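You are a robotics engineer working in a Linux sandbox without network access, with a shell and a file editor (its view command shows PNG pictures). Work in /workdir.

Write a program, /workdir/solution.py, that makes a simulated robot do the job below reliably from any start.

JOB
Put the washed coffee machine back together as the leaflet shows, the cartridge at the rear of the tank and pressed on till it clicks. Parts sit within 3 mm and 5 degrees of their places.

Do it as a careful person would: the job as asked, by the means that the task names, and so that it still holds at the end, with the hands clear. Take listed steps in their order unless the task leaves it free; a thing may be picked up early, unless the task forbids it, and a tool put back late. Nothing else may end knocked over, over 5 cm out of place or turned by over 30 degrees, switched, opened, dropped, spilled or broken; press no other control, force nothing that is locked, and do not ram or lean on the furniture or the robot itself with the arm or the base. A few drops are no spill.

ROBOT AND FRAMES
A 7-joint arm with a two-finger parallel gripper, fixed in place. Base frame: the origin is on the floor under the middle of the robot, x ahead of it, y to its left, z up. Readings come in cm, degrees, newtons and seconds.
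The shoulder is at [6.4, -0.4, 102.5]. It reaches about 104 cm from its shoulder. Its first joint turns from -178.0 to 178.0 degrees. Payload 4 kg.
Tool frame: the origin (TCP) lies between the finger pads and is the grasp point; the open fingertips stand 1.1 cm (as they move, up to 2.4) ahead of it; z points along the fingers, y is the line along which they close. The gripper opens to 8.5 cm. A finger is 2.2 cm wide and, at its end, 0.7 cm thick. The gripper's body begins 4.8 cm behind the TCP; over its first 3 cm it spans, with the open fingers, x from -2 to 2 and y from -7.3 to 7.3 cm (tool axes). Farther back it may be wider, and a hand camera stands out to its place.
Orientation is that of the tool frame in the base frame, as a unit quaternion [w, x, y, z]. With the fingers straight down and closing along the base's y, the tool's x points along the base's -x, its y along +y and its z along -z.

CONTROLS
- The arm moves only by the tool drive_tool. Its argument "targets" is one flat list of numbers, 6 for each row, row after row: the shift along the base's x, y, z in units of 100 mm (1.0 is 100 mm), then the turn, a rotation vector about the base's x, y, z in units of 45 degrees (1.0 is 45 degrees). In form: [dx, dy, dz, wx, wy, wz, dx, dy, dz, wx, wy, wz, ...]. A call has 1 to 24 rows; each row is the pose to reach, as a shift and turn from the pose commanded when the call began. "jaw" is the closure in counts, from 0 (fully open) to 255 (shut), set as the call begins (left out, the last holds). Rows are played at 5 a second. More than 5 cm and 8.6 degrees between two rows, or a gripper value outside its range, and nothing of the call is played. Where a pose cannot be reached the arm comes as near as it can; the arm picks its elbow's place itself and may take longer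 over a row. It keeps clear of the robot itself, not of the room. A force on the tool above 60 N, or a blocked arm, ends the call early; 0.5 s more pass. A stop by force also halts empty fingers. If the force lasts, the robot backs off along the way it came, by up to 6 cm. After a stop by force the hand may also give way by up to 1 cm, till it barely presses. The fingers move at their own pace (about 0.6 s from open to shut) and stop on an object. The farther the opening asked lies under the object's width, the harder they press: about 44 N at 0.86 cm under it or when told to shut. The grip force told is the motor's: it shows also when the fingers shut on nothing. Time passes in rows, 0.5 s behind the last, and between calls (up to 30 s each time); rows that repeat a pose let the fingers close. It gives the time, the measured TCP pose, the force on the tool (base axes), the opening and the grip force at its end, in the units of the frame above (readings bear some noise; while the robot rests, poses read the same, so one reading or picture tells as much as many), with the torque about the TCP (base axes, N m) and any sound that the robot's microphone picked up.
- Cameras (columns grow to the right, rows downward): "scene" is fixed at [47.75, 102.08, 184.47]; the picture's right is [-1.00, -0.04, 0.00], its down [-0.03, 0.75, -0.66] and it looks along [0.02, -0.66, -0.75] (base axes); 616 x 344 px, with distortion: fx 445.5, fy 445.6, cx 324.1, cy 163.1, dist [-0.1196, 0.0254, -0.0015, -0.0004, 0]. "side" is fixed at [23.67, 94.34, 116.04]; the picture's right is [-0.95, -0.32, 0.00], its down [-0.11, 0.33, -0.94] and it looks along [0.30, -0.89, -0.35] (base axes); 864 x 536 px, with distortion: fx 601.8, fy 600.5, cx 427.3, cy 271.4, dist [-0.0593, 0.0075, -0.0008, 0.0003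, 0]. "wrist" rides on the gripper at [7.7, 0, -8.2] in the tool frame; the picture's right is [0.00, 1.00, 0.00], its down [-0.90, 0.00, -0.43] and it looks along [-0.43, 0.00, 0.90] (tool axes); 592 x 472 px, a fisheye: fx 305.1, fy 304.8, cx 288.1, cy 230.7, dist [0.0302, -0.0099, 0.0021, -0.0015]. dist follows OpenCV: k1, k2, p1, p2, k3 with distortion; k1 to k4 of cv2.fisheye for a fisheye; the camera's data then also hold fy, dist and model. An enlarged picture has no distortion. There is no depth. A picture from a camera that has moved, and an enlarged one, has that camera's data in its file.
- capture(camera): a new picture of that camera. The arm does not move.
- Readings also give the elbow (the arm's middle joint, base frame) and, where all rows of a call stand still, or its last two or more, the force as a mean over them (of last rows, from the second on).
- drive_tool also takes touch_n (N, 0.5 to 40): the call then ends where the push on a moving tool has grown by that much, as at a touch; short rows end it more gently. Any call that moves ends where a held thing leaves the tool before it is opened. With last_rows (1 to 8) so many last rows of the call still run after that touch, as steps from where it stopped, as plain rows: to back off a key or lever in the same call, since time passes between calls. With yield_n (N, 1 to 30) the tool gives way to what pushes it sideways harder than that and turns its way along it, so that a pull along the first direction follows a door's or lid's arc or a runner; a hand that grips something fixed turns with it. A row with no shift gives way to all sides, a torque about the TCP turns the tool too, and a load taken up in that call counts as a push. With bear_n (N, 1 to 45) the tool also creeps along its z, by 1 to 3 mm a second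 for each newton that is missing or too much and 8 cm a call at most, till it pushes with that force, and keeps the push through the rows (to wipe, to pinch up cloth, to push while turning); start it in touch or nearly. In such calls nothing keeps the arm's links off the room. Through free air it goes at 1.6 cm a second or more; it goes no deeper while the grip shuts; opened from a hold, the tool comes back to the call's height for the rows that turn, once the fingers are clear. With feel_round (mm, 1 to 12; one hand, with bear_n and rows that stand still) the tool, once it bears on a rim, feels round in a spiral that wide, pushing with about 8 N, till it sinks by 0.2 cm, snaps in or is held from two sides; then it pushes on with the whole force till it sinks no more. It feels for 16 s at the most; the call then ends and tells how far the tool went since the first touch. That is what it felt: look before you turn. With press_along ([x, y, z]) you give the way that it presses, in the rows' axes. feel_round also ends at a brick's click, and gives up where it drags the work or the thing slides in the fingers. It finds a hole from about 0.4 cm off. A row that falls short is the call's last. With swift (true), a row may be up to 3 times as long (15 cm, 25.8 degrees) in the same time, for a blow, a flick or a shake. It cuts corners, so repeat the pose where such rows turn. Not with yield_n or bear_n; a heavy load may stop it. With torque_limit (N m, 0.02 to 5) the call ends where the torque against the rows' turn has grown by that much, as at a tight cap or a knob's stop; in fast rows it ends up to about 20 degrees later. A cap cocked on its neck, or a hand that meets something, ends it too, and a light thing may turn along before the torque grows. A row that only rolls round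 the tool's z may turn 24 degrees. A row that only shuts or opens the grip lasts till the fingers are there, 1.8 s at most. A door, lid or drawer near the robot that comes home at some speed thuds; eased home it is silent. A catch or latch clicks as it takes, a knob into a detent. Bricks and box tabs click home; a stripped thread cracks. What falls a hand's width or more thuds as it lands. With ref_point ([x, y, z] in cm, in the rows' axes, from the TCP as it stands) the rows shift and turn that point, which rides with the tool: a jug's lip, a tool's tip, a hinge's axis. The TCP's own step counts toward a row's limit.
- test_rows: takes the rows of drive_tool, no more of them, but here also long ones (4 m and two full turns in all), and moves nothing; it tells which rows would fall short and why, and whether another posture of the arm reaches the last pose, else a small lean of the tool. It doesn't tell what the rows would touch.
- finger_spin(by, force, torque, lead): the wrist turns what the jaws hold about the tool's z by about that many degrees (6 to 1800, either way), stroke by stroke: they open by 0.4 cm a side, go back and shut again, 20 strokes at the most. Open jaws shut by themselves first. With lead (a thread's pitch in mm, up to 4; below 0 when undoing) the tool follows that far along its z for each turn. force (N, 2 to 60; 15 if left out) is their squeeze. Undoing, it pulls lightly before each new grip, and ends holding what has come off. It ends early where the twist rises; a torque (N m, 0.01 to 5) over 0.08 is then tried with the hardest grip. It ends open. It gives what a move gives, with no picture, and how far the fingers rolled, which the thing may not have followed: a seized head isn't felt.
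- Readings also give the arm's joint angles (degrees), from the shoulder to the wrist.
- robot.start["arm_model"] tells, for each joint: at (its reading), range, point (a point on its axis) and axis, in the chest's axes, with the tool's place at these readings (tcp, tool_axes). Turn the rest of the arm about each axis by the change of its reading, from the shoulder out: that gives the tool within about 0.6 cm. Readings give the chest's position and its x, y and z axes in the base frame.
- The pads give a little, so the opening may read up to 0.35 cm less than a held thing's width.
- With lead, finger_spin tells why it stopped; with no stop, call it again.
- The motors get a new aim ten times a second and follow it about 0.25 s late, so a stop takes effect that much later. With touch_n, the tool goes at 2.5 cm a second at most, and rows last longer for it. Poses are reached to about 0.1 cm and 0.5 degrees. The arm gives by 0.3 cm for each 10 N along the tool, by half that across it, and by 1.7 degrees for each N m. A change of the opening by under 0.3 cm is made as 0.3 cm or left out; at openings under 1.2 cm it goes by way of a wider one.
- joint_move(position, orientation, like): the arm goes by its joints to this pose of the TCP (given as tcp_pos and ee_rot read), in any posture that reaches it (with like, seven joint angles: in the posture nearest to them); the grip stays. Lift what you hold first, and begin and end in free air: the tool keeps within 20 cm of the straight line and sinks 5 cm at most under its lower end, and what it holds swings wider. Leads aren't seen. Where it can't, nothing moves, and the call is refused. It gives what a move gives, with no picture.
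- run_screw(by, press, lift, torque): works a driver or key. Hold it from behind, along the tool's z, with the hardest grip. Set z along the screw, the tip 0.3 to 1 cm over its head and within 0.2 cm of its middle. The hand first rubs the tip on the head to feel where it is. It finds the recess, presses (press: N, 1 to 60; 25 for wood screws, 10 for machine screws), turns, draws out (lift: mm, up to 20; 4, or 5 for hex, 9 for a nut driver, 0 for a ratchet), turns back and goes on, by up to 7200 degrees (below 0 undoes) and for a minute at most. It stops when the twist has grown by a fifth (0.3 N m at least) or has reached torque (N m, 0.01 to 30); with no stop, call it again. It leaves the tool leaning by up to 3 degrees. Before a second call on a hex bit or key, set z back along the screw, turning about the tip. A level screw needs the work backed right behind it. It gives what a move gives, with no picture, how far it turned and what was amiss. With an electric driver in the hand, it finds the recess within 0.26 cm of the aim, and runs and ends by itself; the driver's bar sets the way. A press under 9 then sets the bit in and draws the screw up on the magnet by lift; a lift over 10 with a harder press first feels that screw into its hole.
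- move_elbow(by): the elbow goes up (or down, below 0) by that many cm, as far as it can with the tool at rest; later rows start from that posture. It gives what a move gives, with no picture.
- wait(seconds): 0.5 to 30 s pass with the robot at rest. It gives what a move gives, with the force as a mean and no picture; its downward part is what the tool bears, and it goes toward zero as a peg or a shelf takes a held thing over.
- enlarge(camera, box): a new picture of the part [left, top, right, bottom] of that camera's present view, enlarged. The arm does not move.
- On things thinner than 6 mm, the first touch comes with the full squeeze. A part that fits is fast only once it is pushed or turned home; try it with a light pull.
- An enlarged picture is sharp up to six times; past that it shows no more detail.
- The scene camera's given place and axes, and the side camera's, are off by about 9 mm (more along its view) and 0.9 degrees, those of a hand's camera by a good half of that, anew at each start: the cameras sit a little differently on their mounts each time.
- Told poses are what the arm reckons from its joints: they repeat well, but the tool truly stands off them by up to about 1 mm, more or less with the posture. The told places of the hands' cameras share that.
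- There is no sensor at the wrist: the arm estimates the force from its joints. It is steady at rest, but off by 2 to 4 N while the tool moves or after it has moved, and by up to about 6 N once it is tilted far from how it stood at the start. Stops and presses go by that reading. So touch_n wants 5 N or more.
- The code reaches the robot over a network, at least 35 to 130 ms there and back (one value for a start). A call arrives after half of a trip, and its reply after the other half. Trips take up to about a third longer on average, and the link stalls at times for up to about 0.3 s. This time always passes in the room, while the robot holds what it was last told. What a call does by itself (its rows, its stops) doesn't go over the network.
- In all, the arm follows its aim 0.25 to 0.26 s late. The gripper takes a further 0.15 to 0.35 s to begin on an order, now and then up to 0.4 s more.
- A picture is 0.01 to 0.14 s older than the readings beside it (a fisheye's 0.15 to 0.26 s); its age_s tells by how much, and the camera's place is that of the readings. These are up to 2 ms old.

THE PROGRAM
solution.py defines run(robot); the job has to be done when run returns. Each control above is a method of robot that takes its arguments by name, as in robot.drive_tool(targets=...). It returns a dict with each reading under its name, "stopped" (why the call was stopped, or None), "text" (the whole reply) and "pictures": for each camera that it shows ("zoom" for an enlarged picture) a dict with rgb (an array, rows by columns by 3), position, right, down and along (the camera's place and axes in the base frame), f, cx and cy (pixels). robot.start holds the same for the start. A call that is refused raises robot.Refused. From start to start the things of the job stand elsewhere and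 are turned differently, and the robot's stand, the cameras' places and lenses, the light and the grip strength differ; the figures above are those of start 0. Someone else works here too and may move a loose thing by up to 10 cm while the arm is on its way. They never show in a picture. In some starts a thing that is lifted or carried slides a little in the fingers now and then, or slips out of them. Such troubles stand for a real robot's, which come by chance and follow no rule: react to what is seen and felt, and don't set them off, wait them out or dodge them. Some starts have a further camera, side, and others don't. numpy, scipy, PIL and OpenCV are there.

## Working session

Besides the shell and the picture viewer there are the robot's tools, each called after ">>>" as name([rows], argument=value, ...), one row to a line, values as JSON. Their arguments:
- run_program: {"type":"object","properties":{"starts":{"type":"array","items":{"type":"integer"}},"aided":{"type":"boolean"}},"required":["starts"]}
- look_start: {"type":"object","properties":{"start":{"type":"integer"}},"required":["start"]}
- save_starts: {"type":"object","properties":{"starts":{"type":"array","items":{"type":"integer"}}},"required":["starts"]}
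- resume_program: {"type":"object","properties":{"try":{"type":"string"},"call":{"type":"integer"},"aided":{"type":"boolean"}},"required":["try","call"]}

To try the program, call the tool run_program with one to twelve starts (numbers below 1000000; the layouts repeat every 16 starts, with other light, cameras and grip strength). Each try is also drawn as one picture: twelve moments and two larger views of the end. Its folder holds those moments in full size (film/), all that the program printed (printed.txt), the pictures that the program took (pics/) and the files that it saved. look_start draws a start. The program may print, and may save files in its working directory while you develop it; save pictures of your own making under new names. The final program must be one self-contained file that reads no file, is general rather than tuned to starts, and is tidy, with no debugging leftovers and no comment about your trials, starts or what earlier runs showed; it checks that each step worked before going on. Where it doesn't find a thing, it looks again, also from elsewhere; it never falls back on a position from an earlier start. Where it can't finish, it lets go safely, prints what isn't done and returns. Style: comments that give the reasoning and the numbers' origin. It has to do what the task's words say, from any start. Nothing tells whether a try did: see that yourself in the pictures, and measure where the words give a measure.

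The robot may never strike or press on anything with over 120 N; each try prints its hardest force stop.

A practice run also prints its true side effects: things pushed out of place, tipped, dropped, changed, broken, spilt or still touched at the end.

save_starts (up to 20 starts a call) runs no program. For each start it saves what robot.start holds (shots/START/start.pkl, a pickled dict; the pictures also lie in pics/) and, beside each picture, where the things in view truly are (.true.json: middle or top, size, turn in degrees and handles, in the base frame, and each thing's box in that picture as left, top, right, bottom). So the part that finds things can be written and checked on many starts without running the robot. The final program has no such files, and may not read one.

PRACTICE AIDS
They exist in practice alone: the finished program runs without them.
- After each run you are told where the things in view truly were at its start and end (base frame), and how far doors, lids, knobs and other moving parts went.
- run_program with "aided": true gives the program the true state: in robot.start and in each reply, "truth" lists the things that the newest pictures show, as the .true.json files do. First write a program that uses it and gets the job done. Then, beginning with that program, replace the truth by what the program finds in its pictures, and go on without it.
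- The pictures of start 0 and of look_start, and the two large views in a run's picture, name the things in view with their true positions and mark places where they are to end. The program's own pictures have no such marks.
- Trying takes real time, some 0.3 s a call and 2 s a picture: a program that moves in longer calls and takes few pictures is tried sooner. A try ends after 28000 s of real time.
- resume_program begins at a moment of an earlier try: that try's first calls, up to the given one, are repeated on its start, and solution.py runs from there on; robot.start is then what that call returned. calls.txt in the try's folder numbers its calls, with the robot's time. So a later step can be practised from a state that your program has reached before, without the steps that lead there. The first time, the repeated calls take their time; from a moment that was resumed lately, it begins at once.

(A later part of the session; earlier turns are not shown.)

View /workdir/tmp/a.png

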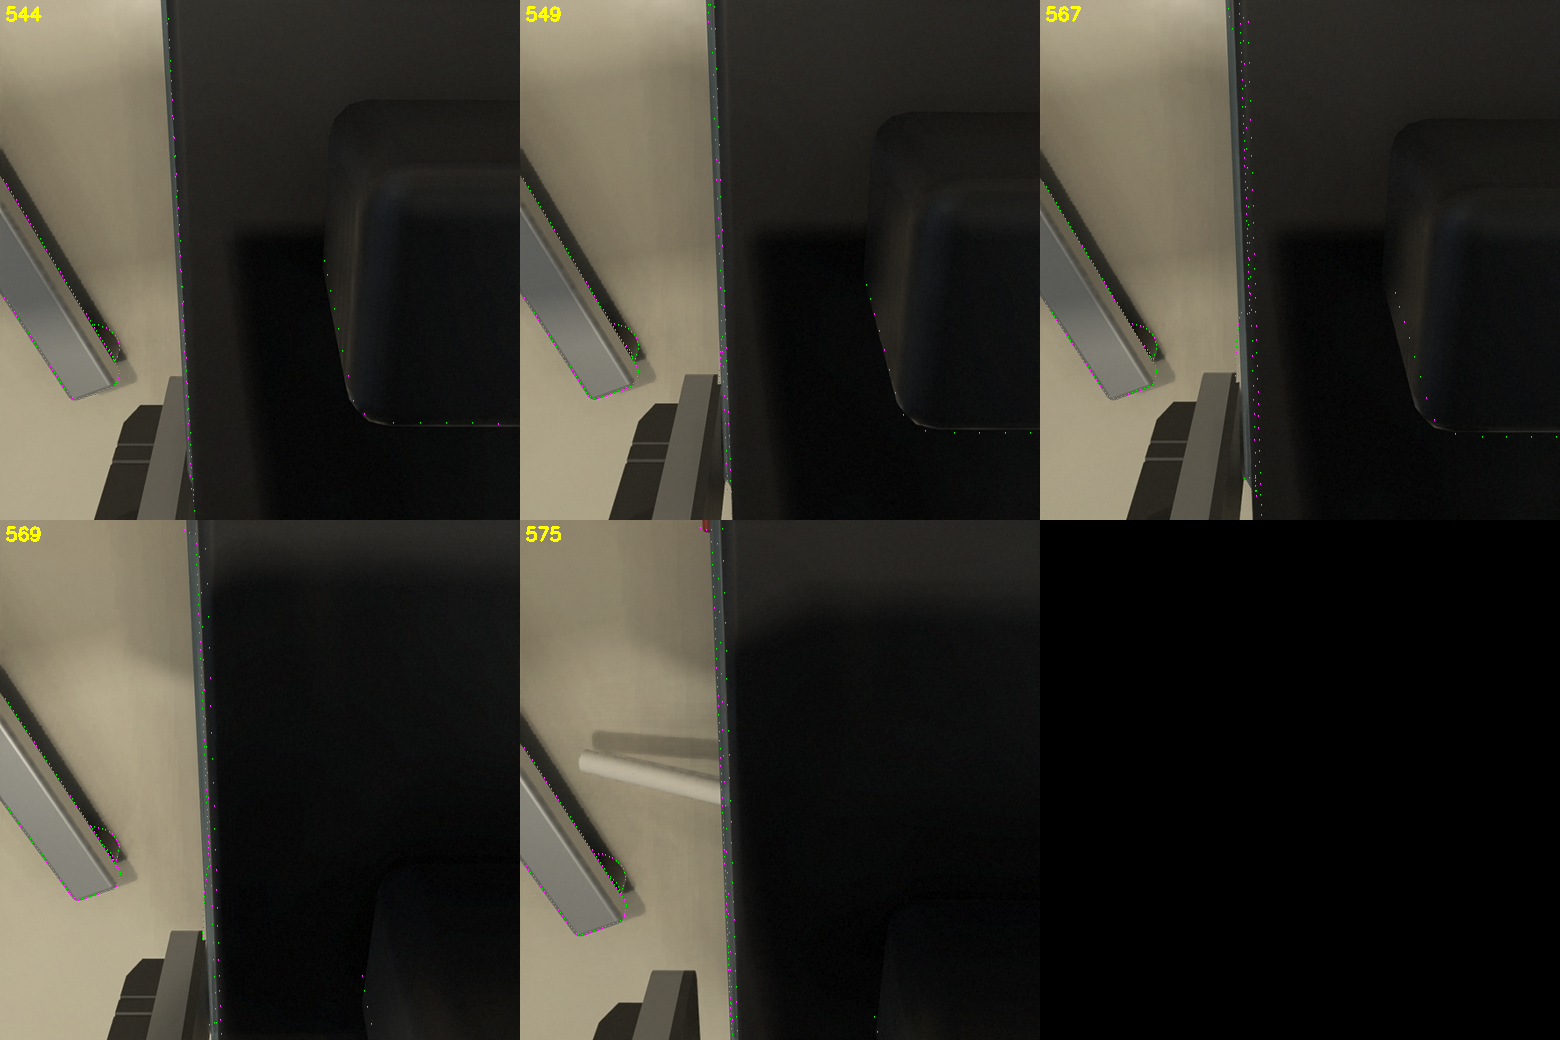

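```bash
cd /workdir && ls && wc -l src/*.py && cat src/g_look.py
```

```text
base.py
build.py
dev
dump.py
dv
dvd
dvn
explore1.py
explore2.py
explore3.py
explore4.py
explore5.py
lg
mocks
mont.py
pics
runs
shots
solution.py
src
start0
tmp
   241 src/a_geometry.py
   245 src/b_parts.py
   480 src/c_vision.py
   220 src/d_arm.py
   174 src/e_scene.py
   242 src/f_plan.py
   438 src/g_look.py
   420 src/h_job.py
  2460 total
from f_plan import *


# ----------------------------------------------------------------------------------------
# Looking about.
# ----------------------------------------------------------------------------------------
# A thing that is there shows its colour on half its surface or more.
COLOURED = 0.4
# A push that has grown by this much (N) on the way down means that something is in the way.
BUMP = 12.0


def upright(model, pose):
    """A level frame under a body's middle, to turn it about."""
    return shift(*apply(pose, model.middle)[:2], apply(pose, model.points)[:, 2].min())


def offset(model, a, b, turns=1):
    """How far apart two poses of a model are: its middle (cm) and its turn (degrees)."""
    angle = np.linalg.norm(rotvec(a @ inv(b))) if turns else angle_between(a[:3, 2], b[:3, 2])
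    return np.linalg.norm(apply(a, model.middle) - apply(b, model.middle)), angle


class Lookout:
    """Carries the hand about, and keeps the scene true to what the wrist camera shows."""

    def __init__(self, robot):
        self.arm = Arm(robot)
        self.scene = Scene(find_table(robot.start['pictures']))
        self.camera = Camera(robot, self.arm.pose, self.scene.table)
        # The part in the hand, the tool's pose in its frame, and the width it is held by.
        self.held, self.grip, self.width = None, None, None
        # Things that have to be looked for, each with the point where it was last.
        self.lost = {}
        # For each part, its poses in the frames of the holders that it may have slipped into.
        self.holders = {name: {} for name in PARTS}
        # For each thing, the poses where it seemed to be till a closer look.
        self.mirages = {name: [] for name in PARTS}
        # The parts whose ends have yet to be told apart, and whether the hand has met something.
        self.untold, self.bumped = set(), False

    # ------------------------------------------------------------------ getting about
    def balls(self, opening=None):
        balls = hand_balls(round(opening or self.arm.opening, 1))
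        if self.held:
            points = apply(inv(self.grip), PARTS[self.held].model.surface(200)[0])
            balls = np.concatenate([balls, np.column_stack([points, np.full(len(points), 0.1)])])
        return balls

    def in_hand(self):
        return [(PARTS[self.held].model, self.arm.pose @ inv(self.grip))] if self.held else []

    def feel_held(self):
        """Notices by the fingers' opening that the part has slipped out."""
        if self.held and self.arm.opening < max(self.width - 0.6, 0.08):
            (model, pose), name = self.in_hand()[0], self.held
            self.held, self.lost[name] = None, apply(pose, model.middle)
            self.arm.open_to(self.width + 0.3)
            raise Trouble(f'the {name} has slipped out of the fingers')

    @property
    def least(self):
        """How high the hand passes over the bare table. A part is carried low, so that it doesn't
        fall far if it slips. Else the hand stays over the loose parts (12 cm), and till the leaflet
        is found over that too (26 cm)."""
        return self.scene.height + (29 if 'leaflet' not in self.scene.poses else 3 if self.held and not self.lost else 13)

    def travel(self, goal, opening=None, watch=()):
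        """Goes up, over and, by feel, down to a pose. Before it goes down it sets the fingers and
        checks that the things in `watch` are still in their places."""
        arm, may_rise = self.arm, True
        hands = [self.balls(width) for width in (np.linspace(arm.opening, opening, 4) if opening else [None])]
        # The arm picks its elbow's place as it rises, so the swing is worked out again up there.
        for legs_left in range(8, -1, -1):
            way = route(arm, self.scene, goal, hands, self.least, may_rise and legs_left, self.held, legs_left > 3)
            if way is None:
                self.scene.failed.append(goal)
                arm.glide(shift(0, 0, 2) @ arm.pose if self.held else arm.pose @ shift(0, 0, -2), touch_n=BUMP)
                raise Trouble('there is no free way for the arm')
            up, angles, down = way
            if len(up) > 1:
                may_rise = arm.play(paced(up))
            else:
                may_rise = arm.swing(angles, arm.forward(angles[-1:])[0] if down is None else down[0])
            self.feel_held()
            if arm.stopped or not (may_rise or len(up) > 1):
                raise self.bump(goal, f'the arm was stopped on its way: {arm.stopped or "out of reach"}')
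            if len(up) == 1 and down is not None:
                break
        if opening:
            arm.open_to(opening)
            if arm.opening > opening + 0.4:
                arm.open_to(arm.opening + 1)
                raise self.bump(goal, 'there is something between the fingers')
        if watch:
            self.confirm(watch)
        if not arm.play([*paced(down), goal] if len(down) > 1 else [goal], touch_n=BUMP):
            self.feel_held()
            arm.glide(shift(0, 0, 2) @ arm.pose)
            raise self.bump(goal, 'the hand met something on its way down')
        self.feel_held()

    def bump(self, goal, message):
        """The trouble of a hand that didn't get to its goal. Things near it are then in doubt."""
        self.scene.failed.append(goal)
        self.bumped = True
        for name, pose in self.scene.poses.items():
            if name not in self.scene.bases and np.linalg.norm((pose - self.arm.pose)[:2, 3]) < 25:
                self.lose(name)
        return Trouble(message)

    def view(self, middle, radius):
        return self.camera.view(self.arm.pose, self.arm.opening, middle, radius)

    def look_from(self, target, distance, radius, cost):
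        """A view of a target from the best place at that distance; `cost` rates poses and lines of sight."""
        opening = None if self.held else FULL_OPENING
        for distance in distance + np.arange(0, 25, 6):
            poses, strain, sights = viewpoints(self.arm, self.scene, self.camera, target, distance, self.balls(opening))
            low = self.scene.too_low(placed(poses, self.balls(opening)), self.least)
            if len(poses):
                best = np.argmin(strain + cost(poses, sights) + low)
                self.travel(poses[best], opening if self.arm.opening < 8 else None)
                return self.view(target, radius)
        raise Trouble('there is no place to look from')

    def look_down(self, target, distance, radius):
        return self.look_from(target, distance, radius, lambda poses, sights: angle_between(sights, -Z) / 20)

    def look_round(self, target, distance, radius, count, earlier=(), apart=40):
        """The earlier views and so many more, from sides that far apart (degrees) and with the hand turned differently."""
        views = list(earlier)

        def sameness(poses, sights):
            cost = angle_between(sights, -Z) / 40
            if views:
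                sides = np.min([angle_between(sights, target - view.pose[:3, 3]) for view in views], 0)
                turns = np.min([angle_between(poses[:, :3, 1], view.tool[:3, 1]) for view in views], 0)
                cost = cost - 2.5 * (np.minimum(sides / apart, 1) + np.minimum(turns / 70, 1))
            return cost

        for _ in range(count):
            views.append(self.look_from(target, distance, radius, sameness))
        return views

    def sweep(self, depth=-9):
        """Five views along the table, that far behind its middle line, and one towards its back."""
        table = self.scene.table
        start = np.sign(apply(inv(table), self.arm.pose[:3, 3])[0] or 1)
        shots = [((start * x, depth, 0), 54, 28, -Z) for x in (44, 22, 0, -22, -44)] + [((5, 15, 8), 62, 45, (0, 0.6, -0.8))]
        return [self.look_from(apply(table, target), distance, radius, lambda poses, sights: (
            angle_between(sights, table[:3, :3] @ way) / 12 + angle_between(poses[:, :3, 1], table[:3, 0]) / 40))
            for target, distance, radius, way in shots]

    # ------------------------------------------------------------------ finding things
    def guess(self, name, pose=None, loose=1.0):
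        """A thing, with what is in it, as it may have moved on the table or in its holder."""
        scene, model = self.scene, PARTS[name].model
        known = scene.poses.get(name, pose)
        pose = known if pose is None else pose
        bodies = [(model, pose)] + [(body, pose @ inv(known) @ place) for body, place in scene.bodies(scene.group(name)[1:])]
        if name == 'scoop' and scene.bases.get(name) == 'block':
            # It is top-heavy, and leans as far as the hole lets it, 10 degrees, to any side.
            leans = [np.r_[0, 0, 0, np.degrees(np.cross(pose[:3, 2], Z)) + 10 * radial(side)] for side in range(0, 360, 40)]
            return Guess(bodies, [0.2, 0.2, 0.02, 7, 7, 20], shift(apply(pose, 1.4 * Z)), leans)
        if scene.bases.get(name) == 'block':
            return Guess(bodies, [0.2, 0.2, 0.02, 4, 4, 0], shift(apply(pose, 1.4 * Z)))
        if name in scene.bases:
            return Guess(bodies, [0.3, 0.3, 0.3, 3, 3, 5 * bool(PARTS[name].turns)], upright(model, pose))
        spin = min(8, 50 / model.reach) * loose
        if name in scene.perched:
            return Guess(bodies, [0.6 * loose] * 3 + [spin] * 3, pose @ shift(model.middle))
        if name == 'scoop' and 'block' in scene.poses and PARTS['block'].model.distance(
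                apply(inv(scene.poses['block']) @ pose, model.points)).min() < 0.3:
            # Its bowl may lie on the block's foot, 0.4 cm up, with the tip of its handle on the table.
            return Guess(bodies, [loose, loose, 0, 3, 3, spin], shift(pose[:3, 3]))
        return Guess(bodies, [loose, loose, 0, 0, 0, spin], upright(model, pose))

    def others(self, name):
        """The bodies that may hide a thing."""
        groups = [part for thing in (name, *self.lost) for part in self.scene.group(thing)]
        return self.scene.bodies(without=groups) + self.in_hand()

    def proof(self, views, guess, others, least=SURE):
        """How much speaks for a fitted guess: 0 unless a view has most of it, and its edges and
        colour are there; else the more, the more of its edges are."""
        model, pose = guess.bodies[0]
        points = apply(pose, model.surface(60)[0])
        if (guess.support < least or max(view.shows(points).mean() for view in views) < 0.6
                or colour_support(views, guess.bodies[0], others + guess.bodies[1:]) < COLOURED):
            return 0
        return (guess.support - SEEN) * np.sqrt(guess.count)

    def find(self, name, views, around, radius, rests, least=SURE):
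        """Searches the views for a thing, and enters it in the scene if it is there. It is taken to be
        on the table in one of these rests or, if none are given, to lie anyhow on other things."""
        scene, part, others = self.scene, PARTS[name], self.others(name)
        model, tried, most, best = part.model, [], 0, None
        scene.perched = scene.perched - {name} if rests else scene.perched | {name}

        def among(pose, poses):
            return any(np.less(offset(model, pose, other, part.turns), (1.2, 15)).all() for other in poses)

        for rough in (search(views, part, rests, around, radius, scene.table) if rests
                      else search_anyhow(views, part, around, radius, others, scene.height)):
            points = apply(rough, model.surface(60)[0])
            if among(rough, tried) or any(
                    np.mean(body.distance(apply(inv(place), points)) < 0) > 0.2 for body, place in others):
                continue
            # The block's ends differ only while the pipe stands in it. Else the least turn is the likeliest.
            ends = sorted(rough @ part.likenesses(), key=lambda end: offset(model, end, scene.poses.get(name, rough))[1])
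            for pose in ends[:2 if 'pipe' in scene.group(name)[1:] else 1]:
                guess = self.guess(name, pose)
                # A fit that is half way there is given more steps.
                for _ in range(3):
                    before = guess.support
                    fit(views, [guess], others, max(0.9, model.reach / 18))
                    if not max(0.33, before + 0.03) < guess.support < 0.7:
                        break
                proof = self.proof(views, guess, others, least)
                if proof > most and not among(guess.pose, self.mirages[name]):
                    most, best = proof, guess.pose
            tried += [rough, guess.pose]
            if len(tried) >= (8 if most else 24) * (1 if rests else 3):
                break
        if most:
            scene.move(name, best @ inv(scene.poses.setdefault(name, best)))
            self.lost.pop(name, None)
            if part.mark:
                self.untold.add(name)
        return bool(most)

    def find_again(self, name, views, around, radius, rests):
        """Finds a lost thing. In one view a small part can be mistaken for the edges of others, so
        unless it is just where it was, it has to be found in two closer views from other sides too."""
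        scene, part = self.scene, PARTS[name]
        before = scene.poses.get(name)
        for view in views:
            view.known, view.maps = self.others(name), {}
        for _ in range(3):
            if not self.find(name, views, around, radius, rests):
                break
            pose = scene.poses[name]
            if name not in ORDER or (before is not None and np.less(offset(part.model, before, pose, part.turns), (0.4, 6)).all()):
                return True
            self.lost[name] = middle = apply(pose, part.model.middle)
            close = self.look_round(middle, 24 + part.model.reach, 4 + part.model.reach, 2, views[:1], 35 if rests else 18)[1:]
            # Close up, faint inner edges count too, so less support has to do.
            if self.find(name, close, middle, 0, rests, least=0.49):
                return True
            self.mirages[name].append(scene.remove(name))
        return False

    def find_in_holder(self, name, views):
        """Checks whether a part is in a place that it was taken from or was being put into."""
        scene = self.scene
        for base, place in self.holders[name].items():
            scene.poses[name], scene.bases[name] = scene.poses[base] @ place, base
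            others = self.others(name)
            guess = refine(views, self.guess(name), others, 0.5)
            if self.proof(views, guess, others):
                scene.poses[name] = guess.pose
                del self.lost[name]
                return True
            scene.remove(name)
        return False

    def tell_ends(self, name):
        """Looks at the mark of a part whose ends are much alike, and turns its pose round if need be:
        in light and shade alike, the tank's spigot is redder than its floor by 0.1 or more, and so is the
        outlet's nozzle than its socket. Where the mark can't be seen, as in a tank on its side, the ends
        stay untold."""
        model, pose = self.scene.bodies([name])[0]
        points, face = model.surface(4000)
        marked = np.flatnonzero(model.colours[face] == PARTS[name].mark)
        points, face = points[marked], face[marked]
        flip = shift(model.middle) @ turn(Z, 180) @ shift(-model.middle)
        middle, distance, eyes = apply(pose, model.middle), 28, []

        def visible(eye, pose):
            local = apply(inv(pose), eye)
            seen = (model.normals[face] @ unit(local - points.mean(0)) > 0.2) & ~model.hides(local, points)
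            for body, place in self.others(name):
                seen &= ~body.hides(apply(inv(place), eye), apply(inv(place) @ pose, points))
            return seen

        def hidden(poses, sights):
            ways, index = np.unique(np.round(sights, 2), axis=0, return_inverse=True)
            counts = np.array([min(visible(middle - distance * way, pose @ end).sum() for end in (np.eye(4), flip))
                               for way in ways])
            again = sum(angle_between(sights, middle - eye) < 15 for eye in eyes)
            return 6 * (1 - counts / max(counts.max(), 1))[index] + 3 * again

        for _ in range(3):
            view = self.look_from(middle, distance, model.reach + 2, hidden)
            eyes.append(view.pose[:3, 3])
            self.refit(name, [view])
            tones_seen = []
            for end in (self.scene.poses[name], self.scene.poses[name] @ flip):
                spots = apply(end, points[visible(eyes[-1], end)])
                spots = spots[view.shows(spots)]
                tones_seen.append(sample(view.tone, view.pixels(spots)[None])[0, :, 1].mean() if len(spots) else np.nan)
            if abs(tones_seen[0] - tones_seen[1]) > 0.07:
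                self.scene.poses[name] = self.scene.poses[name] @ (flip if tones_seen[0] < tones_seen[1] else np.eye(4))
                self.untold.remove(name)
                return

    def refit(self, name, views, spread=0.6):
        """Corrects a thing's pose by these views; tells how far it was off (cm)."""
        guess, before = refine(views, self.guess(name, loose=0.5), self.others(name), spread), self.scene.poses[name]
        if guess.count < 55:
            # Next to nothing of it is in view, so the pictures tell nothing.
            return 0
        if guess.support < SEEN:
            self.lose(name)
            raise Trouble(f'the {name} is not where it was')
        self.scene.move(name, guess.motion)
        far, angle = offset(PARTS[name].model, before, guess.pose, PARTS[name].turns)
        return far + np.radians(angle) * PARTS[name].model.reach

    def lose(self, name):
        """Marks a thing as lost, and for a part in a holder that one too."""
        scene = self.scene
        for thing in filter(None, (scene.bases.get(name), name)):
            self.lost[thing] = apply(scene.poses[thing], PARTS[thing].model.middle)

    def confirm(self, names):
        """Checks, from where the hand is, those of these things that it has well in view, and in
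        one wide picture the other loose things beside which it is to go down."""
        scene, eye = self.scene, self.arm.pose @ self.camera.on_tool
        names = dict.fromkeys(scene.bases.get(name, name) for name in names)
        for name in names:
            model, pose = scene.bodies([name])[0]
            middle = apply(pose, model.middle)
            if angle_between(apply(inv(eye), middle), Z) < 40 and self.refit(
                    name, [self.view(middle, model.reach + 3)], 0.8) > 1.2:
                raise Trouble(f'the {name} has been moved')
        wide = self.view(apply(eye, 10 * Z), 99)
        for name in [name for name in scene.poses if name not in (*names, *scene.bases, 'leaflet')]:
            (model, pose), others, guess = scene.bodies([name])[0], self.others(name), self.guess(name, loose=0.3)
            near = np.linalg.norm((pose - self.arm.pose)[:2, 3]) < 22 + model.reach
            if near and wide.nears((model, pose)) and wide.shows(apply(pose, model.surface(60)[0]), others).mean() > 0.5:
                fit([wide], [guess], others, 0.25)
                # Where a thing has gone, shadows and the like bear out a quarter of its edges at the most.
                if guess.count > 40 and guess.support < 0.28:
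                    self.lose(name)
                    raise Trouble(f'the {name} is not where it was')

    def survey(self):
        """Finds all the things, and with them how the camera sits on its mount."""
        scene, middle = self.scene, self.scene.table[:3, 3]
        scene.poses, scene.bases, self.lost = {}, {}, {}
        views = self.sweep()
        for name in ('leaflet', 'machine'):
            if not self.find(name, views, middle, 70, PARTS[name].rests[:1]):
                self.lost[name] = middle
        self.find_lost()
        close = self.calibrate()
        # The pipe and the tube dry in the block, and are looked for as one with it.
        scene.poses.update(block=np.eye(4), pipe=BLOCK_HOLES['pipe'], tube=BLOCK_HOLES['tube'])
        scene.bases.update(pipe='block', tube='block')
        self.lost = {name: middle for name in ['block', *ORDER] if name not in scene.bases}
        # The more things are known, seen from near and far, the more exactly they give the mount;
        # and with a better mount, more of them are found.
        self.align(views + close)
        for _ in range(2):
            if [name for name in list(self.lost) if self.find(name, views, middle, 70, PARTS[name].rests[:1])]:
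                self.align(views + close)
        edges = Guess([(TABLE_TOP, scene.table)], [2, 2, 0, 0, 0, 2], scene.table)
        fit(views, [edges], scene.bodies(), 2.0)
        if edges.support > SEEN:
            scene.table[:] = edges.pose

    def align(self, views):
        """Fits the camera's mount and all the known things together."""
        names = [name for name in self.scene.poses if name not in (*self.scene.bases, *self.lost)]
        guesses = [self.guess(name, loose=0.5) for name in names]
        fit(views, guesses, [], 0.3, calibrate=True)
        for name, guess in zip(names, guesses):
            self.scene.move(name, guess.motion)
        self.scene.table[2, 3] = self.scene.poses['machine'][2, 3]

    def calibrate(self):
        """Fits the camera's mount to five views of the machine, and returns these."""
        scene = self.scene
        for _ in range(3):
            views = self.look_round(apply(scene.poses['machine'], 8 * Z), 36, 17, 5)
            guess = Guess(scene.bodies(['machine']), [1, 1, 0, 0, 0, 3], scene.poses['machine'])
            fit(views, [guess], [], 0.8, calibrate=True)
            # Had it been moved in between, no one pose would suit nearly all of its edges.
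            if guess.support > 0.7:
                scene.table[2, 3] = guess.pose[2, 3]
                scene.poses['machine'] = guess.pose
                return views
            self.camera.mount = np.eye(4)
            self.lost['machine'] = guess.pose[:3, 3]
            self.find_lost()
        raise Trouble("the machine's pictures don't agree with each other")

    def look_for(self, name, around):
        """Looks for a thing on the table round its last place, from above and from two sides; then closely in
        its holders; then on top of what stands there; then all over the table and the machine. Tells whether it is found."""
        scene, part, reach = self.scene, PARTS[name], PARTS[name].model.reach

        def in_holders():
            middles = [apply(scene.poses[base] @ place, part.model.middle) for base, place in self.holders[name].items()]
            return any(self.find_in_holder(name, self.look_round(middle, 24 + reach, 4 + reach, 2))
                       for middle in middles if np.linalg.norm((middle - around)[:2]) < 15)

        def on_things(place, apart):
            middle = place + 12 * Z
            return name in ORDER and self.find_again(name, self.look_round(middle, 38, 17, 3, apart=apart), middle, 15, [])

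        def on_table(depth):
            return self.find_again(name, self.sweep(depth), scene.table[:3, 3], 70, part.rests)

        views = [self.look_down(around, 38 + reach, 16 + reach)]
        if self.find_in_holder(name, views) or self.find_again(name, views, around, 14, part.rests):
            return True
        views = self.look_round(around, 44, 26, 2, views)
        # Only steep views show the inside of the tank, only slanted ones what lies under the basket.
        return (self.find_in_holder(name, views) or self.find_again(name, views, around, 24, part.rests)
                or in_holders() or on_things(around, 20) or on_table(-14)
                or on_things(scene.poses.get('machine', scene.table)[:3, 3], 45) or on_table(6))

    def find_lost(self):
        scene = self.scene
        while self.lost:
            name, around = next(iter(self.lost.items()))
            if name in scene.bases:
                around, base = scene.poses[name][:3, 3], scene.bases[name]
                self.holders[name][base] = inv(scene.poses[base]) @ scene.remove(name)
            self.mirages[name] = []
            if not self.look_for(name, np.r_[around[:2], scene.height]):
                del self.lost[name]
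                scene.remove(name)
                if name != 'leaflet':
                    raise Missing(f'the {name} is nowhere to be seen')
```

```bash
cd /workdir && cat src/h_job.py
```

```text
from g_look import *


# ----------------------------------------------------------------------------------------
# The job.
# ----------------------------------------------------------------------------------------
# The force reading is off by up to 4 N in motion, so a touch counts from this much (N) on.
TOUCH = 7.0
# Steps of a quarter centimetre (cm a row): the arm runs on by one and a quarter after a touch, 10 N.
CREEP = 0.25
# A part waits this far (cm) over the rim of its seat while the camera lines it up.
HOVER = 1.2
# The job allows 0.3 cm and 5 degrees; this leaves room for the camera's error.
WITHIN = (0.21, 3.7)


class Job(Lookout):
    def __init__(self, robot):
        super().__init__(robot)
        self.surveyed = self.reviewed = self.clicked = False
        # For each part in the machine that has been checked: whether it sits well.
        self.checked = {}
        # How often each part has missed its seat, and how often it has been set right there.
        self.misses, self.mends = dict.fromkeys(ORDER, 0), dict.fromkeys(ORDER, 0)

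    # ------------------------------------------------------------------ seats
    def in_machine(self, name):
        return self.scene.bases.get(name) == 'machine'

    def top(self, name):
        model, pose = self.scene.bodies([name])[0]
        return apply(pose, model.points[:, 2].max() * Z)

    def seat(self, name):
        """Where a part is to go: its place in the machine, moved as its carrier stands off its own."""
        poses, part = self.scene.poses, PARTS[name]
        pose = poses['machine'] @ part.seat
        if not self.in_machine(part.carrier):
            return pose
        carrier = PARTS[part.carrier]
        entry = apply(part.seat, part.rim * Z)
        origin = apply(poses[part.carrier] @ inv(carrier.seat), entry) if carrier.turns else apply(
            poses[part.carrier], (0, 0, entry[2] - carrier.seat[2, 3]))
        towards = poses[part.carrier if carrier.turns else 'machine'][:3, 0]
        if name == 'outlet arm':
            towards = self.top('basket lid') - origin
        return shift(*origin[:2], pose[2, 3]) @ turn(Z, heading(towards))

    def target(self, name):
        """Where a part is to end: if it has the room, half way from its carrier's middle to its own
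        place in the machine, so that the two parts' errors don't add up."""
        return line(self.seat(name), self.scene.poses['machine'] @ PARTS[name].seat, 3)[int(PARTS[name].loose)]

    def station_pose(self, name, station):
        if station.base == 'block':
            return self.scene.poses['block'] @ inv(station.planner.block) @ station.pose
        return self.seat(name) if station.base else station.pose

    def settle(self, name, views):
        """Measures where a seated part stands, within the play that its seat leaves it."""
        part = PARTS[name]
        seat = self.scene.poses['machine'] @ self.holders[name]['machine']
        far, lean, spin = part.play
        guess = refine(views, Guess([(part.model, seat)], [far, far, 0, lean, lean, spin * bool(part.turns)], seat),
                       self.others(name), 0.3)
        moved = inv(seat) @ guess.pose
        if guess.support > SURE and np.all(np.abs(np.r_[moved[:3, 3], rotvec(moved)]) < 2 * guess.give + 0.1):
            self.scene.poses[name] = guess.pose
            return guess.support
        return 0

    def settle_under(self, name, views):
        for thing in filter(self.in_machine, (PARTS[name].carrier, PARTS[name].guide)):
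            self.settle(thing, views)

    # ------------------------------------------------------------------ the part in the hand
    def refit_held(self, view):
        """Corrects how the part sits in the hand. The pads centre it between them; it can only
        slide along them and swing about the line along which they close. The camera sees a slide
        towards itself poorly, so the part is taken to have stayed unless it clearly hasn't."""
        (model, pose), pads = self.in_hand()[0], self.arm.pose @ shift(0, 0, fingertip(self.arm.opening) - 0.6)
        others = self.scene.bodies()
        best = Guess([(model, pose)], [0.03, 0.03, 0.03, 0.3, 0.5, 0.4], pads)
        fit([view], [best], others, 0.1)
        for drop, swing in itertools.product((0, 0.6), (0, -8, 8, -18, 18)):
            start = shift(0, 0, -drop) @ pads @ turn(Y, swing) @ inv(pads) @ pose
            guess = Guess([(model, start)], [0.2, 0.04, 0.2, 1, 3, 1.5], pads)
            fit([view], [guess], others, 0.35)
            if guess.support > best.support + 0.04:
                best = guess
            # A part that has missed its seat isn't where it seemed to be, so then all the starts are tried.
            if best.support > 0.65 and not self.misses[self.held]:
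                break
        if best.support > 0.35:
            self.grip = inv(best.pose) @ self.arm.pose
        return best.support

    # ------------------------------------------------------------------ taking
    def grasp(self, name):
        """Shuts the fingers on a part; returns the station that it is at."""
        arm, scene, model = self.arm, self.scene, PARTS[name].model
        station, pose, tool, width, grip = Planner(arm, scene, name).next_step(self.seat(name), name not in self.untold)
        aim = inv(scene.poses[name]) @ tool
        try:
            self.travel(tool @ shift(0, 0, -station.approach), opened(width, station.gap), [name, 'machine'])
        except Trouble:
            scene.failed.append(tool)
            raise
        # It is looked at twice more on the way in, as it may be moved at any time.
        for back in (2.5, 0):
            middle = apply(scene.poses[name], model.middle)
            if self.refit(name, [self.view(middle, model.reach + 1.5)], 0.5) > 1.0:
                raise Trouble(f'the {name} has been moved')
            goal = scene.poses[name] @ aim
            beside = goal @ shift(0, 0, (inv(goal) @ arm.pose)[2, 3])
            rows = [*paced(line(arm.pose, beside, 2), 0.4), *paced(line(beside, goal @ shift(0, 0, -back), 2), 0.45)]
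            arm.play(rows + rows[-1:], touch_n=TOUCH)
            short = -(inv(goal) @ arm.pose)[2, 3] - back
            if short > 0.3:
                arm.glide(goal @ shift(0, 0, -station.approach))
                raise self.bump(tool, f'the fingers met something {short:.1f} cm short of the {name}')
        arm.open_to(max(width - 1.2, 0))
        if not -0.45 < arm.opening - width < 0.35 or arm.opening < 0.08:
            felt = arm.opening
            self.let_go(width, station)
            self.lose(name)
            scene.failed.append(tool)
            raise Trouble(f'the fingers shut to {felt:.1f} cm on the {name}, not to {width:.1f}')
        # The pads centre the part between them, but along them it stays where it was seen.
        miss = inv(goal) @ arm.pose
        self.grip, self.width = grip @ shift(miss[:3, 3] * [1, 0, 1]) @ turn(Y, rotvec(miss)[1]), arm.opening
        return station

    def take(self, name):
        arm, scene, model = self.arm, self.scene, PARTS[name].model
        if name in self.untold:
            self.tell_ends(name)
        try:
            station = self.grasp(name)
        except NoGrip:
            # A fresh look may show more room round it.
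            self.lose(name)
            raise
        if station.base == 'block':
            self.holders[name]['block'] = inv(scene.poses['block']) @ scene.poses[name]
        self.held, start, perched = name, arm.pose, name in scene.perched
        scene.remove(name)
        # The heaviest part weighs a few newtons; a pull far over that means that it is caught.
        arm.glide(shift(0, 0, station.depth + HOVER) @ start, 1.0, **({'touch_n': 20} if station.base or perched else {}))
        self.feel_held()
        if arm.stopped:
            arm.glide(start, 0.5, touch_n=BUMP)
            self.lost[name] = apply(self.in_hand()[0][1], model.middle)
            self.let_go(self.width, station)
            raise self.bump(start, f'the {name} is caught')
        self.refit_held(self.view(apply(self.in_hand()[0][1], model.middle), model.reach + 1))

    def let_go(self, width, station):
        """Opens the fingers and draws them back along their length."""
        self.arm.open_to(opened(width, station.gap) + 0.1)
        self.held = None
        self.arm.glide(self.arm.pose @ shift(0, 0, -station.approach), 1.0)

    # ------------------------------------------------------------------ putting
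    def put(self, name, to_seat):
        """Brings the held part to its seat, or to the next place on its way there."""
        arm, scene, width = self.arm, self.scene, self.width
        station, pose, tool, _, _ = Planner(arm, scene, name, (self.grip, width)).next_step(self.seat(name), to_seat)
        fall = (pose - station.pose)[2, 3]
        likeness, roll = inv(station.pose) @ shift(0, 0, -fall) @ pose, inv(pose @ self.grip) @ tool

        def tool_at(height):
            return shift(0, 0, height) @ self.station_pose(name, station) @ likeness @ self.grip @ roll

        hover = station.depth + HOVER
        if station.base:
            self.holders[name][station.base] = inv(scene.poses[station.base]) @ station.pose @ likeness
        try:
            self.travel(tool_at(hover), watch=[station.base or 'machine'])
        except Trouble:
            scene.failed.append(tool)
            raise
        for _ in range(3):
            self.line_up(name, station)
            miss = inv(tool_at(hover)) @ arm.pose
            far, angle = np.linalg.norm(miss[:3, 3]), np.linalg.norm(rotvec(miss))
            if far > 2 or angle > 12:
                raise Trouble(f'the {name} is {far:.1f} cm and {angle:.0f} degrees off its line')
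            arm.glide(tool_at(hover), 0.5)
            if far < 0.3 and angle < 1.5:
                break
        clicks, pressed_on = arm.clicks, name == 'cartridge' and station.base == 'machine'
        left = self.lower(name, station, tool_at, fall)
        if left or (pressed_on and not self.press(clicks)):
            # A press that fails leaves the part askew in the fingers, so it counts as two misses.
            self.misses[name] += 1 if left else 2
            arm.glide(tool_at(hover), 1.0, touch_n=20)
            message = f'the {name} stops {left:.1f} cm short' if left else "the cartridge doesn't click"
            if station.base == 'block':
                self.lose('block')
            raise Trouble(message) if station.base else self.bump(tool, message)
        self.held, scene.poses[name] = None, self.station_pose(name, station) @ likeness
        if station.base:
            self.holders[name][station.base] = inv(scene.poses[station.base]) @ scene.poses[name]
            scene.bases[name] = station.base
        if pressed_on:
            self.straighten()
        self.let_go(width, station)
        if station.tilts:
            self.lose(name)
        elif station.base != 'machine':
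            model, pose = scene.bodies([name])[0]
            self.refit(name, [self.view(apply(pose, model.middle), model.reach + 2)])

    def line_up(self, name, station):
        """Measures the part in the hand and what it is to go into, in one picture."""
        model, pose = self.in_hand()[0]
        entry = apply(self.station_pose(name, station), station.depth * Z)
        view = self.view((entry + apply(pose, model.middle)) / 2, max(model.reach + 2, 7))
        if self.refit_held(view) < 0.35 and station.base:
            self.misses[name] += 1
            raise Trouble(f"the {name} isn't seen where it was in the hand")
        if station.base:
            self.refit(station.base, [view], 0.35)
        if station.base == 'machine':
            self.settle_under(name, [view])

    def lead(self, name, height):
        """How far aside a part goes, at that height over its seat, to fetch its guide."""
        seat = self.seat(name)
        if name == 'tank lid':
            # The pipe may lean by half a centimetre; the lid's hole takes it and sets it upright.
            return (self.top('pipe') - seat[:3, 3]) * [1, 1, 0] * np.interp(height, (1.0, 1.8), (0, 1))
        if name == 'outlet arm':
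            # Once the socket is on the pipe, which gives by 0.2 cm, the nozzle seeks the lid's knob.
            miss = (apply(inv(seat), self.top('basket lid')) - NOZZLE)[0]
            return np.clip(miss, -0.2, 0.2) * seat[:3, 0] * np.interp(height, (0.7, 1.0), (1, 0))
        return 0

    def sink(self, name, station, tool_at, fall, aside):
        """Lowers the part till it touches, that far aside of its line."""
        arm, seating = self.arm, station.base == 'machine'
        near = fall + min(PARTS[name].rim / 2, 0.5)
        way = [shift(aside + (self.lead(name, height) if seating else 0)) @ tool_at(height)
               for height in np.r_[np.arange((arm.pose - tool_at(0))[2, 3], near, -CREEP), near]]
        if arm.play(way, touch_n=TOUCH):
            # The last millimetres go slowly, and only as far past the seat as its height may be wrong:
            # a firm push would shake the parts under this one out of place.
            end = shift(aside) @ tool_at(fall or (-0.2 if seating else -0.5))
            end = self.target(name) @ inv(self.seat(name)) @ end if seating else end
            arm.play([*line(way[-1], end, 8), end], touch_n=TOUCH)

    def lower(self, name, station, tool_at, fall):
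        """Lowers the part by feel, and seeks the way in where it stops on a rim. Returns how far
        short it stays, 0 if it is home."""
        arm, seating = self.arm, station.base == 'machine'
        # Home and stuck are told apart a good half of the way up the rim; the cartridge has its last 0.8 cm pressed.
        slack = 0.3 if fall else min(0.6 * PARTS[name].rim, 0.7) if seating else 1.0
        slack += 0.8 * (name == 'cartridge' and seating)
        for attempt in range(9 if fall > 1 else 3 if station.base else 1):
            if not attempt:
                self.sink(name, station, tool_at, fall, np.zeros(3))
            elif fall > 1:
                # Feeling round would take the hand deeper than there is room, so spots on a spiral are tried.
                aside = 0.1 * np.sqrt(attempt) * radial(137.5 * attempt)
                arm.play([shift(0, 0, 0.6) @ arm.pose, shift(aside) @ tool_at(fall + left + 0.6)])
                self.sink(name, station, tool_at, fall, aside)
            else:
                arm.bear(9, feel_round=1 + 3 * attempt)
            self.feel_held()
            left = (arm.pose - tool_at(fall))[2, 3]
            if left < slack:
                return 0
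        return left

    def press(self, clicks):
        """Presses the cartridge on, step by step up to the 45 N of the hardest push fit, till it
        clicks. Half way it feels round, as it may stand on the spigot's edge."""
        arm, top = self.arm, self.arm.pose[2, 3]
        for force in (12, 17, 22, 27, 33, 39, 45):
            # Sinking by twice the spigot's height, the hand can only be sliding down the handle.
            if arm.clicks > clicks or top - arm.pose[2, 3] > 1.7:
                break
            arm.bear(force, **({'feel_round': 4} if force == 33 else {}))
        arm.bear(5)
        self.clicked = arm.clicks > clicks
        if not self.clicked:
            # The cartridge has stayed up, and the hand has slid down along it.
            self.grip = inv(shift(0, 0, top - arm.pose[2, 3]) @ self.in_hand()[0][1]) @ arm.pose
        return self.clicked

    def straighten(self):
        """The cartridge rocks on its spigot and stays as it is left, so its top is moved over its foot."""
        for _ in range(4):
            self.settle('cartridge', [self.view(apply(self.scene.poses['cartridge'], 7.5 * Z), 3.5)])
            lean = 8.7 * self.scene.poses['cartridge'][:3, 2] * [1, 1, 0]
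            if np.linalg.norm(lean) < 0.15:
                break
            self.arm.glide(shift(-lean) @ self.arm.pose, 0.3, touch_n=BUMP)
            self.scene.poses['cartridge'] = self.seat('cartridge')

    # ------------------------------------------------------------------ checking
    def measure(self, name, views):
        """Fits a part in the machine both as seated and as lying anyhow; keeps the better pose.
        Returns its support and whether it is in its place."""
        part, scene = PARTS[name], self.scene
        support = self.settle(name, views)
        free = refine(views, self.guess(name), self.others(name), 0.5)
        # With more freedom a fit always does a little better, the more so the fewer edges it has.
        if free.support > max(support + 0.05 + 8 / (free.count + 10), SEEN):
            support, scene.poses[name] = free.support, free.pose
        far, angle = min((offset(part.model, scene.poses[name], self.target(name) @ likeness, part.turns)
                          for likeness in part.likenesses()), key=lambda off: off[1])
        # The nozzle goes half a centimetre into the lid's knob, unless it stands on the rim.
        if name == 'outlet arm' and (self.top('basket lid') - apply(scene.poses[name], NOZZLE))[2] < 0.25:
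            return support, False
        # The pipe and the scoop lean in their sockets, which moves their middles by 0.2 cm.
        return support, far < WITHIN[0] + 0.2 * (name in ('pipe', 'scoop')) and angle < WITHIN[1]

    def sits(self, name):
        """Whether a part sits well: by a look from where the hand is or, in doubt, from all round."""
        model, pose = self.scene.bodies([name])[0]
        support, placed_well = self.measure(name, [self.view(apply(pose, model.middle), model.reach + 2)])
        if support < GOOD or not placed_well:
            views = self.look_round(apply(pose, model.middle + model.half * Z), 26, model.reach + 4, 3)
            self.refit('machine', views)
            self.settle_under(name, views)
            support, placed_well = self.measure(name, views)
        if support < SEEN:
            self.lose(name)
            raise Trouble(f'the {name} is not in its seat')
        return placed_well and (name != 'cartridge' or self.clicked)

    def review(self):
        """Looks the machine over from three sides, for parts that have come out of place."""
        views = self.look_round(apply(self.scene.poses['machine'], 13 * Z), 34, 17, 3)
        self.refit('machine', views)
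        for name in filter(self.in_machine, ORDER):
            body = self.scene.bodies([name])[0]
            # A part that is mostly covered by now can't be judged again.
            if sum(len(view.edges(body, self.others(name))['points']) for view in views) > 150:
                support, self.checked[name] = self.measure(name, views)
                if support < SEEN:
                    self.lose(name)
        self.bumped = False

    # ------------------------------------------------------------------ the steps
    def step(self):
        """Does the next thing that is to be done; tells whether there was one."""
        if not self.surveyed:
            self.survey()
            self.surveyed = True
        self.find_lost()
        self.checked = {name: well for name, well in self.checked.items() if self.in_machine(name)}
        name = next((name for name in ORDER if name not in self.checked), None)
        if self.checked and (self.bumped or not (name or self.reviewed)):
            self.review()
            self.reviewed = not name
        elif self.held:
            # After two misses the part is set down and taken again, for a grip that is known exactly.
            again = self.misses[self.held] >= 2
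            self.misses[self.held] *= not again
            self.put(self.held, to_seat=self.held == name and not again and name not in self.untold)
        elif name is None:
            return False
        elif not self.in_machine(name):
            self.take(name)
        elif (well := self.sits(name)) or self.mends[name] >= 2:
            self.checked[name] = well
        else:
            self.mends[name] += 1
            print(f"The {name} doesn't sit well and is set right.")
            if name == 'cartridge' and self.clicked:
                station = self.grasp(name)
                self.straighten()
                self.let_go(self.width, station)
            else:
                self.take(name)
        return True

    def work(self):
        """Takes step after step. Each part is allowed thirty steps and eight troubles; having no grip counts as three."""
        troubles, steps = collections.Counter(), collections.Counter()
        while True:
            stage = len(self.checked)
            steps[stage] += 1
            if steps[stage] > 30 or troubles[stage] > 8:
                raise Trouble('trying again is of no use')
            try:
                if not self.step():
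                    return
            except Missing:
                raise
            except Trouble as trouble:
                print(f'Trying again: {trouble}.')
                troubles[stage] += 3 if isinstance(trouble, NoGrip) else 1

    def stand_down(self):
        """Sets down what is in the hand and lifts the hand clear."""
        arm = self.arm
        with contextlib.suppress(Trouble):
            if self.held:
                self.put(self.held, to_seat=False)
        with contextlib.suppress(Trouble):
            if self.held:
                # With no better place to be reached, it goes on whatever is under it.
                arm.glide(shift(0, 0, self.scene.height - arm.pose[2, 3]) @ arm.pose, 2 * CREEP, touch_n=TOUCH)
                arm.open_to(opened(self.width))
            arm.play(paced(arm.rise(arm.pose, 12)), touch_n=BUMP)


def run(robot):
    job = Job(robot)
    try:
        job.work()
    except Trouble as trouble:
        print(f'Stopping: {trouble}.')
        job.stand_down()
    open_steps = [name for name in ORDER if not job.checked.get(name)]
    print(f'Not done: {", ".join(open_steps)}.' if open_steps else 'The coffee machine is together again.')
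```

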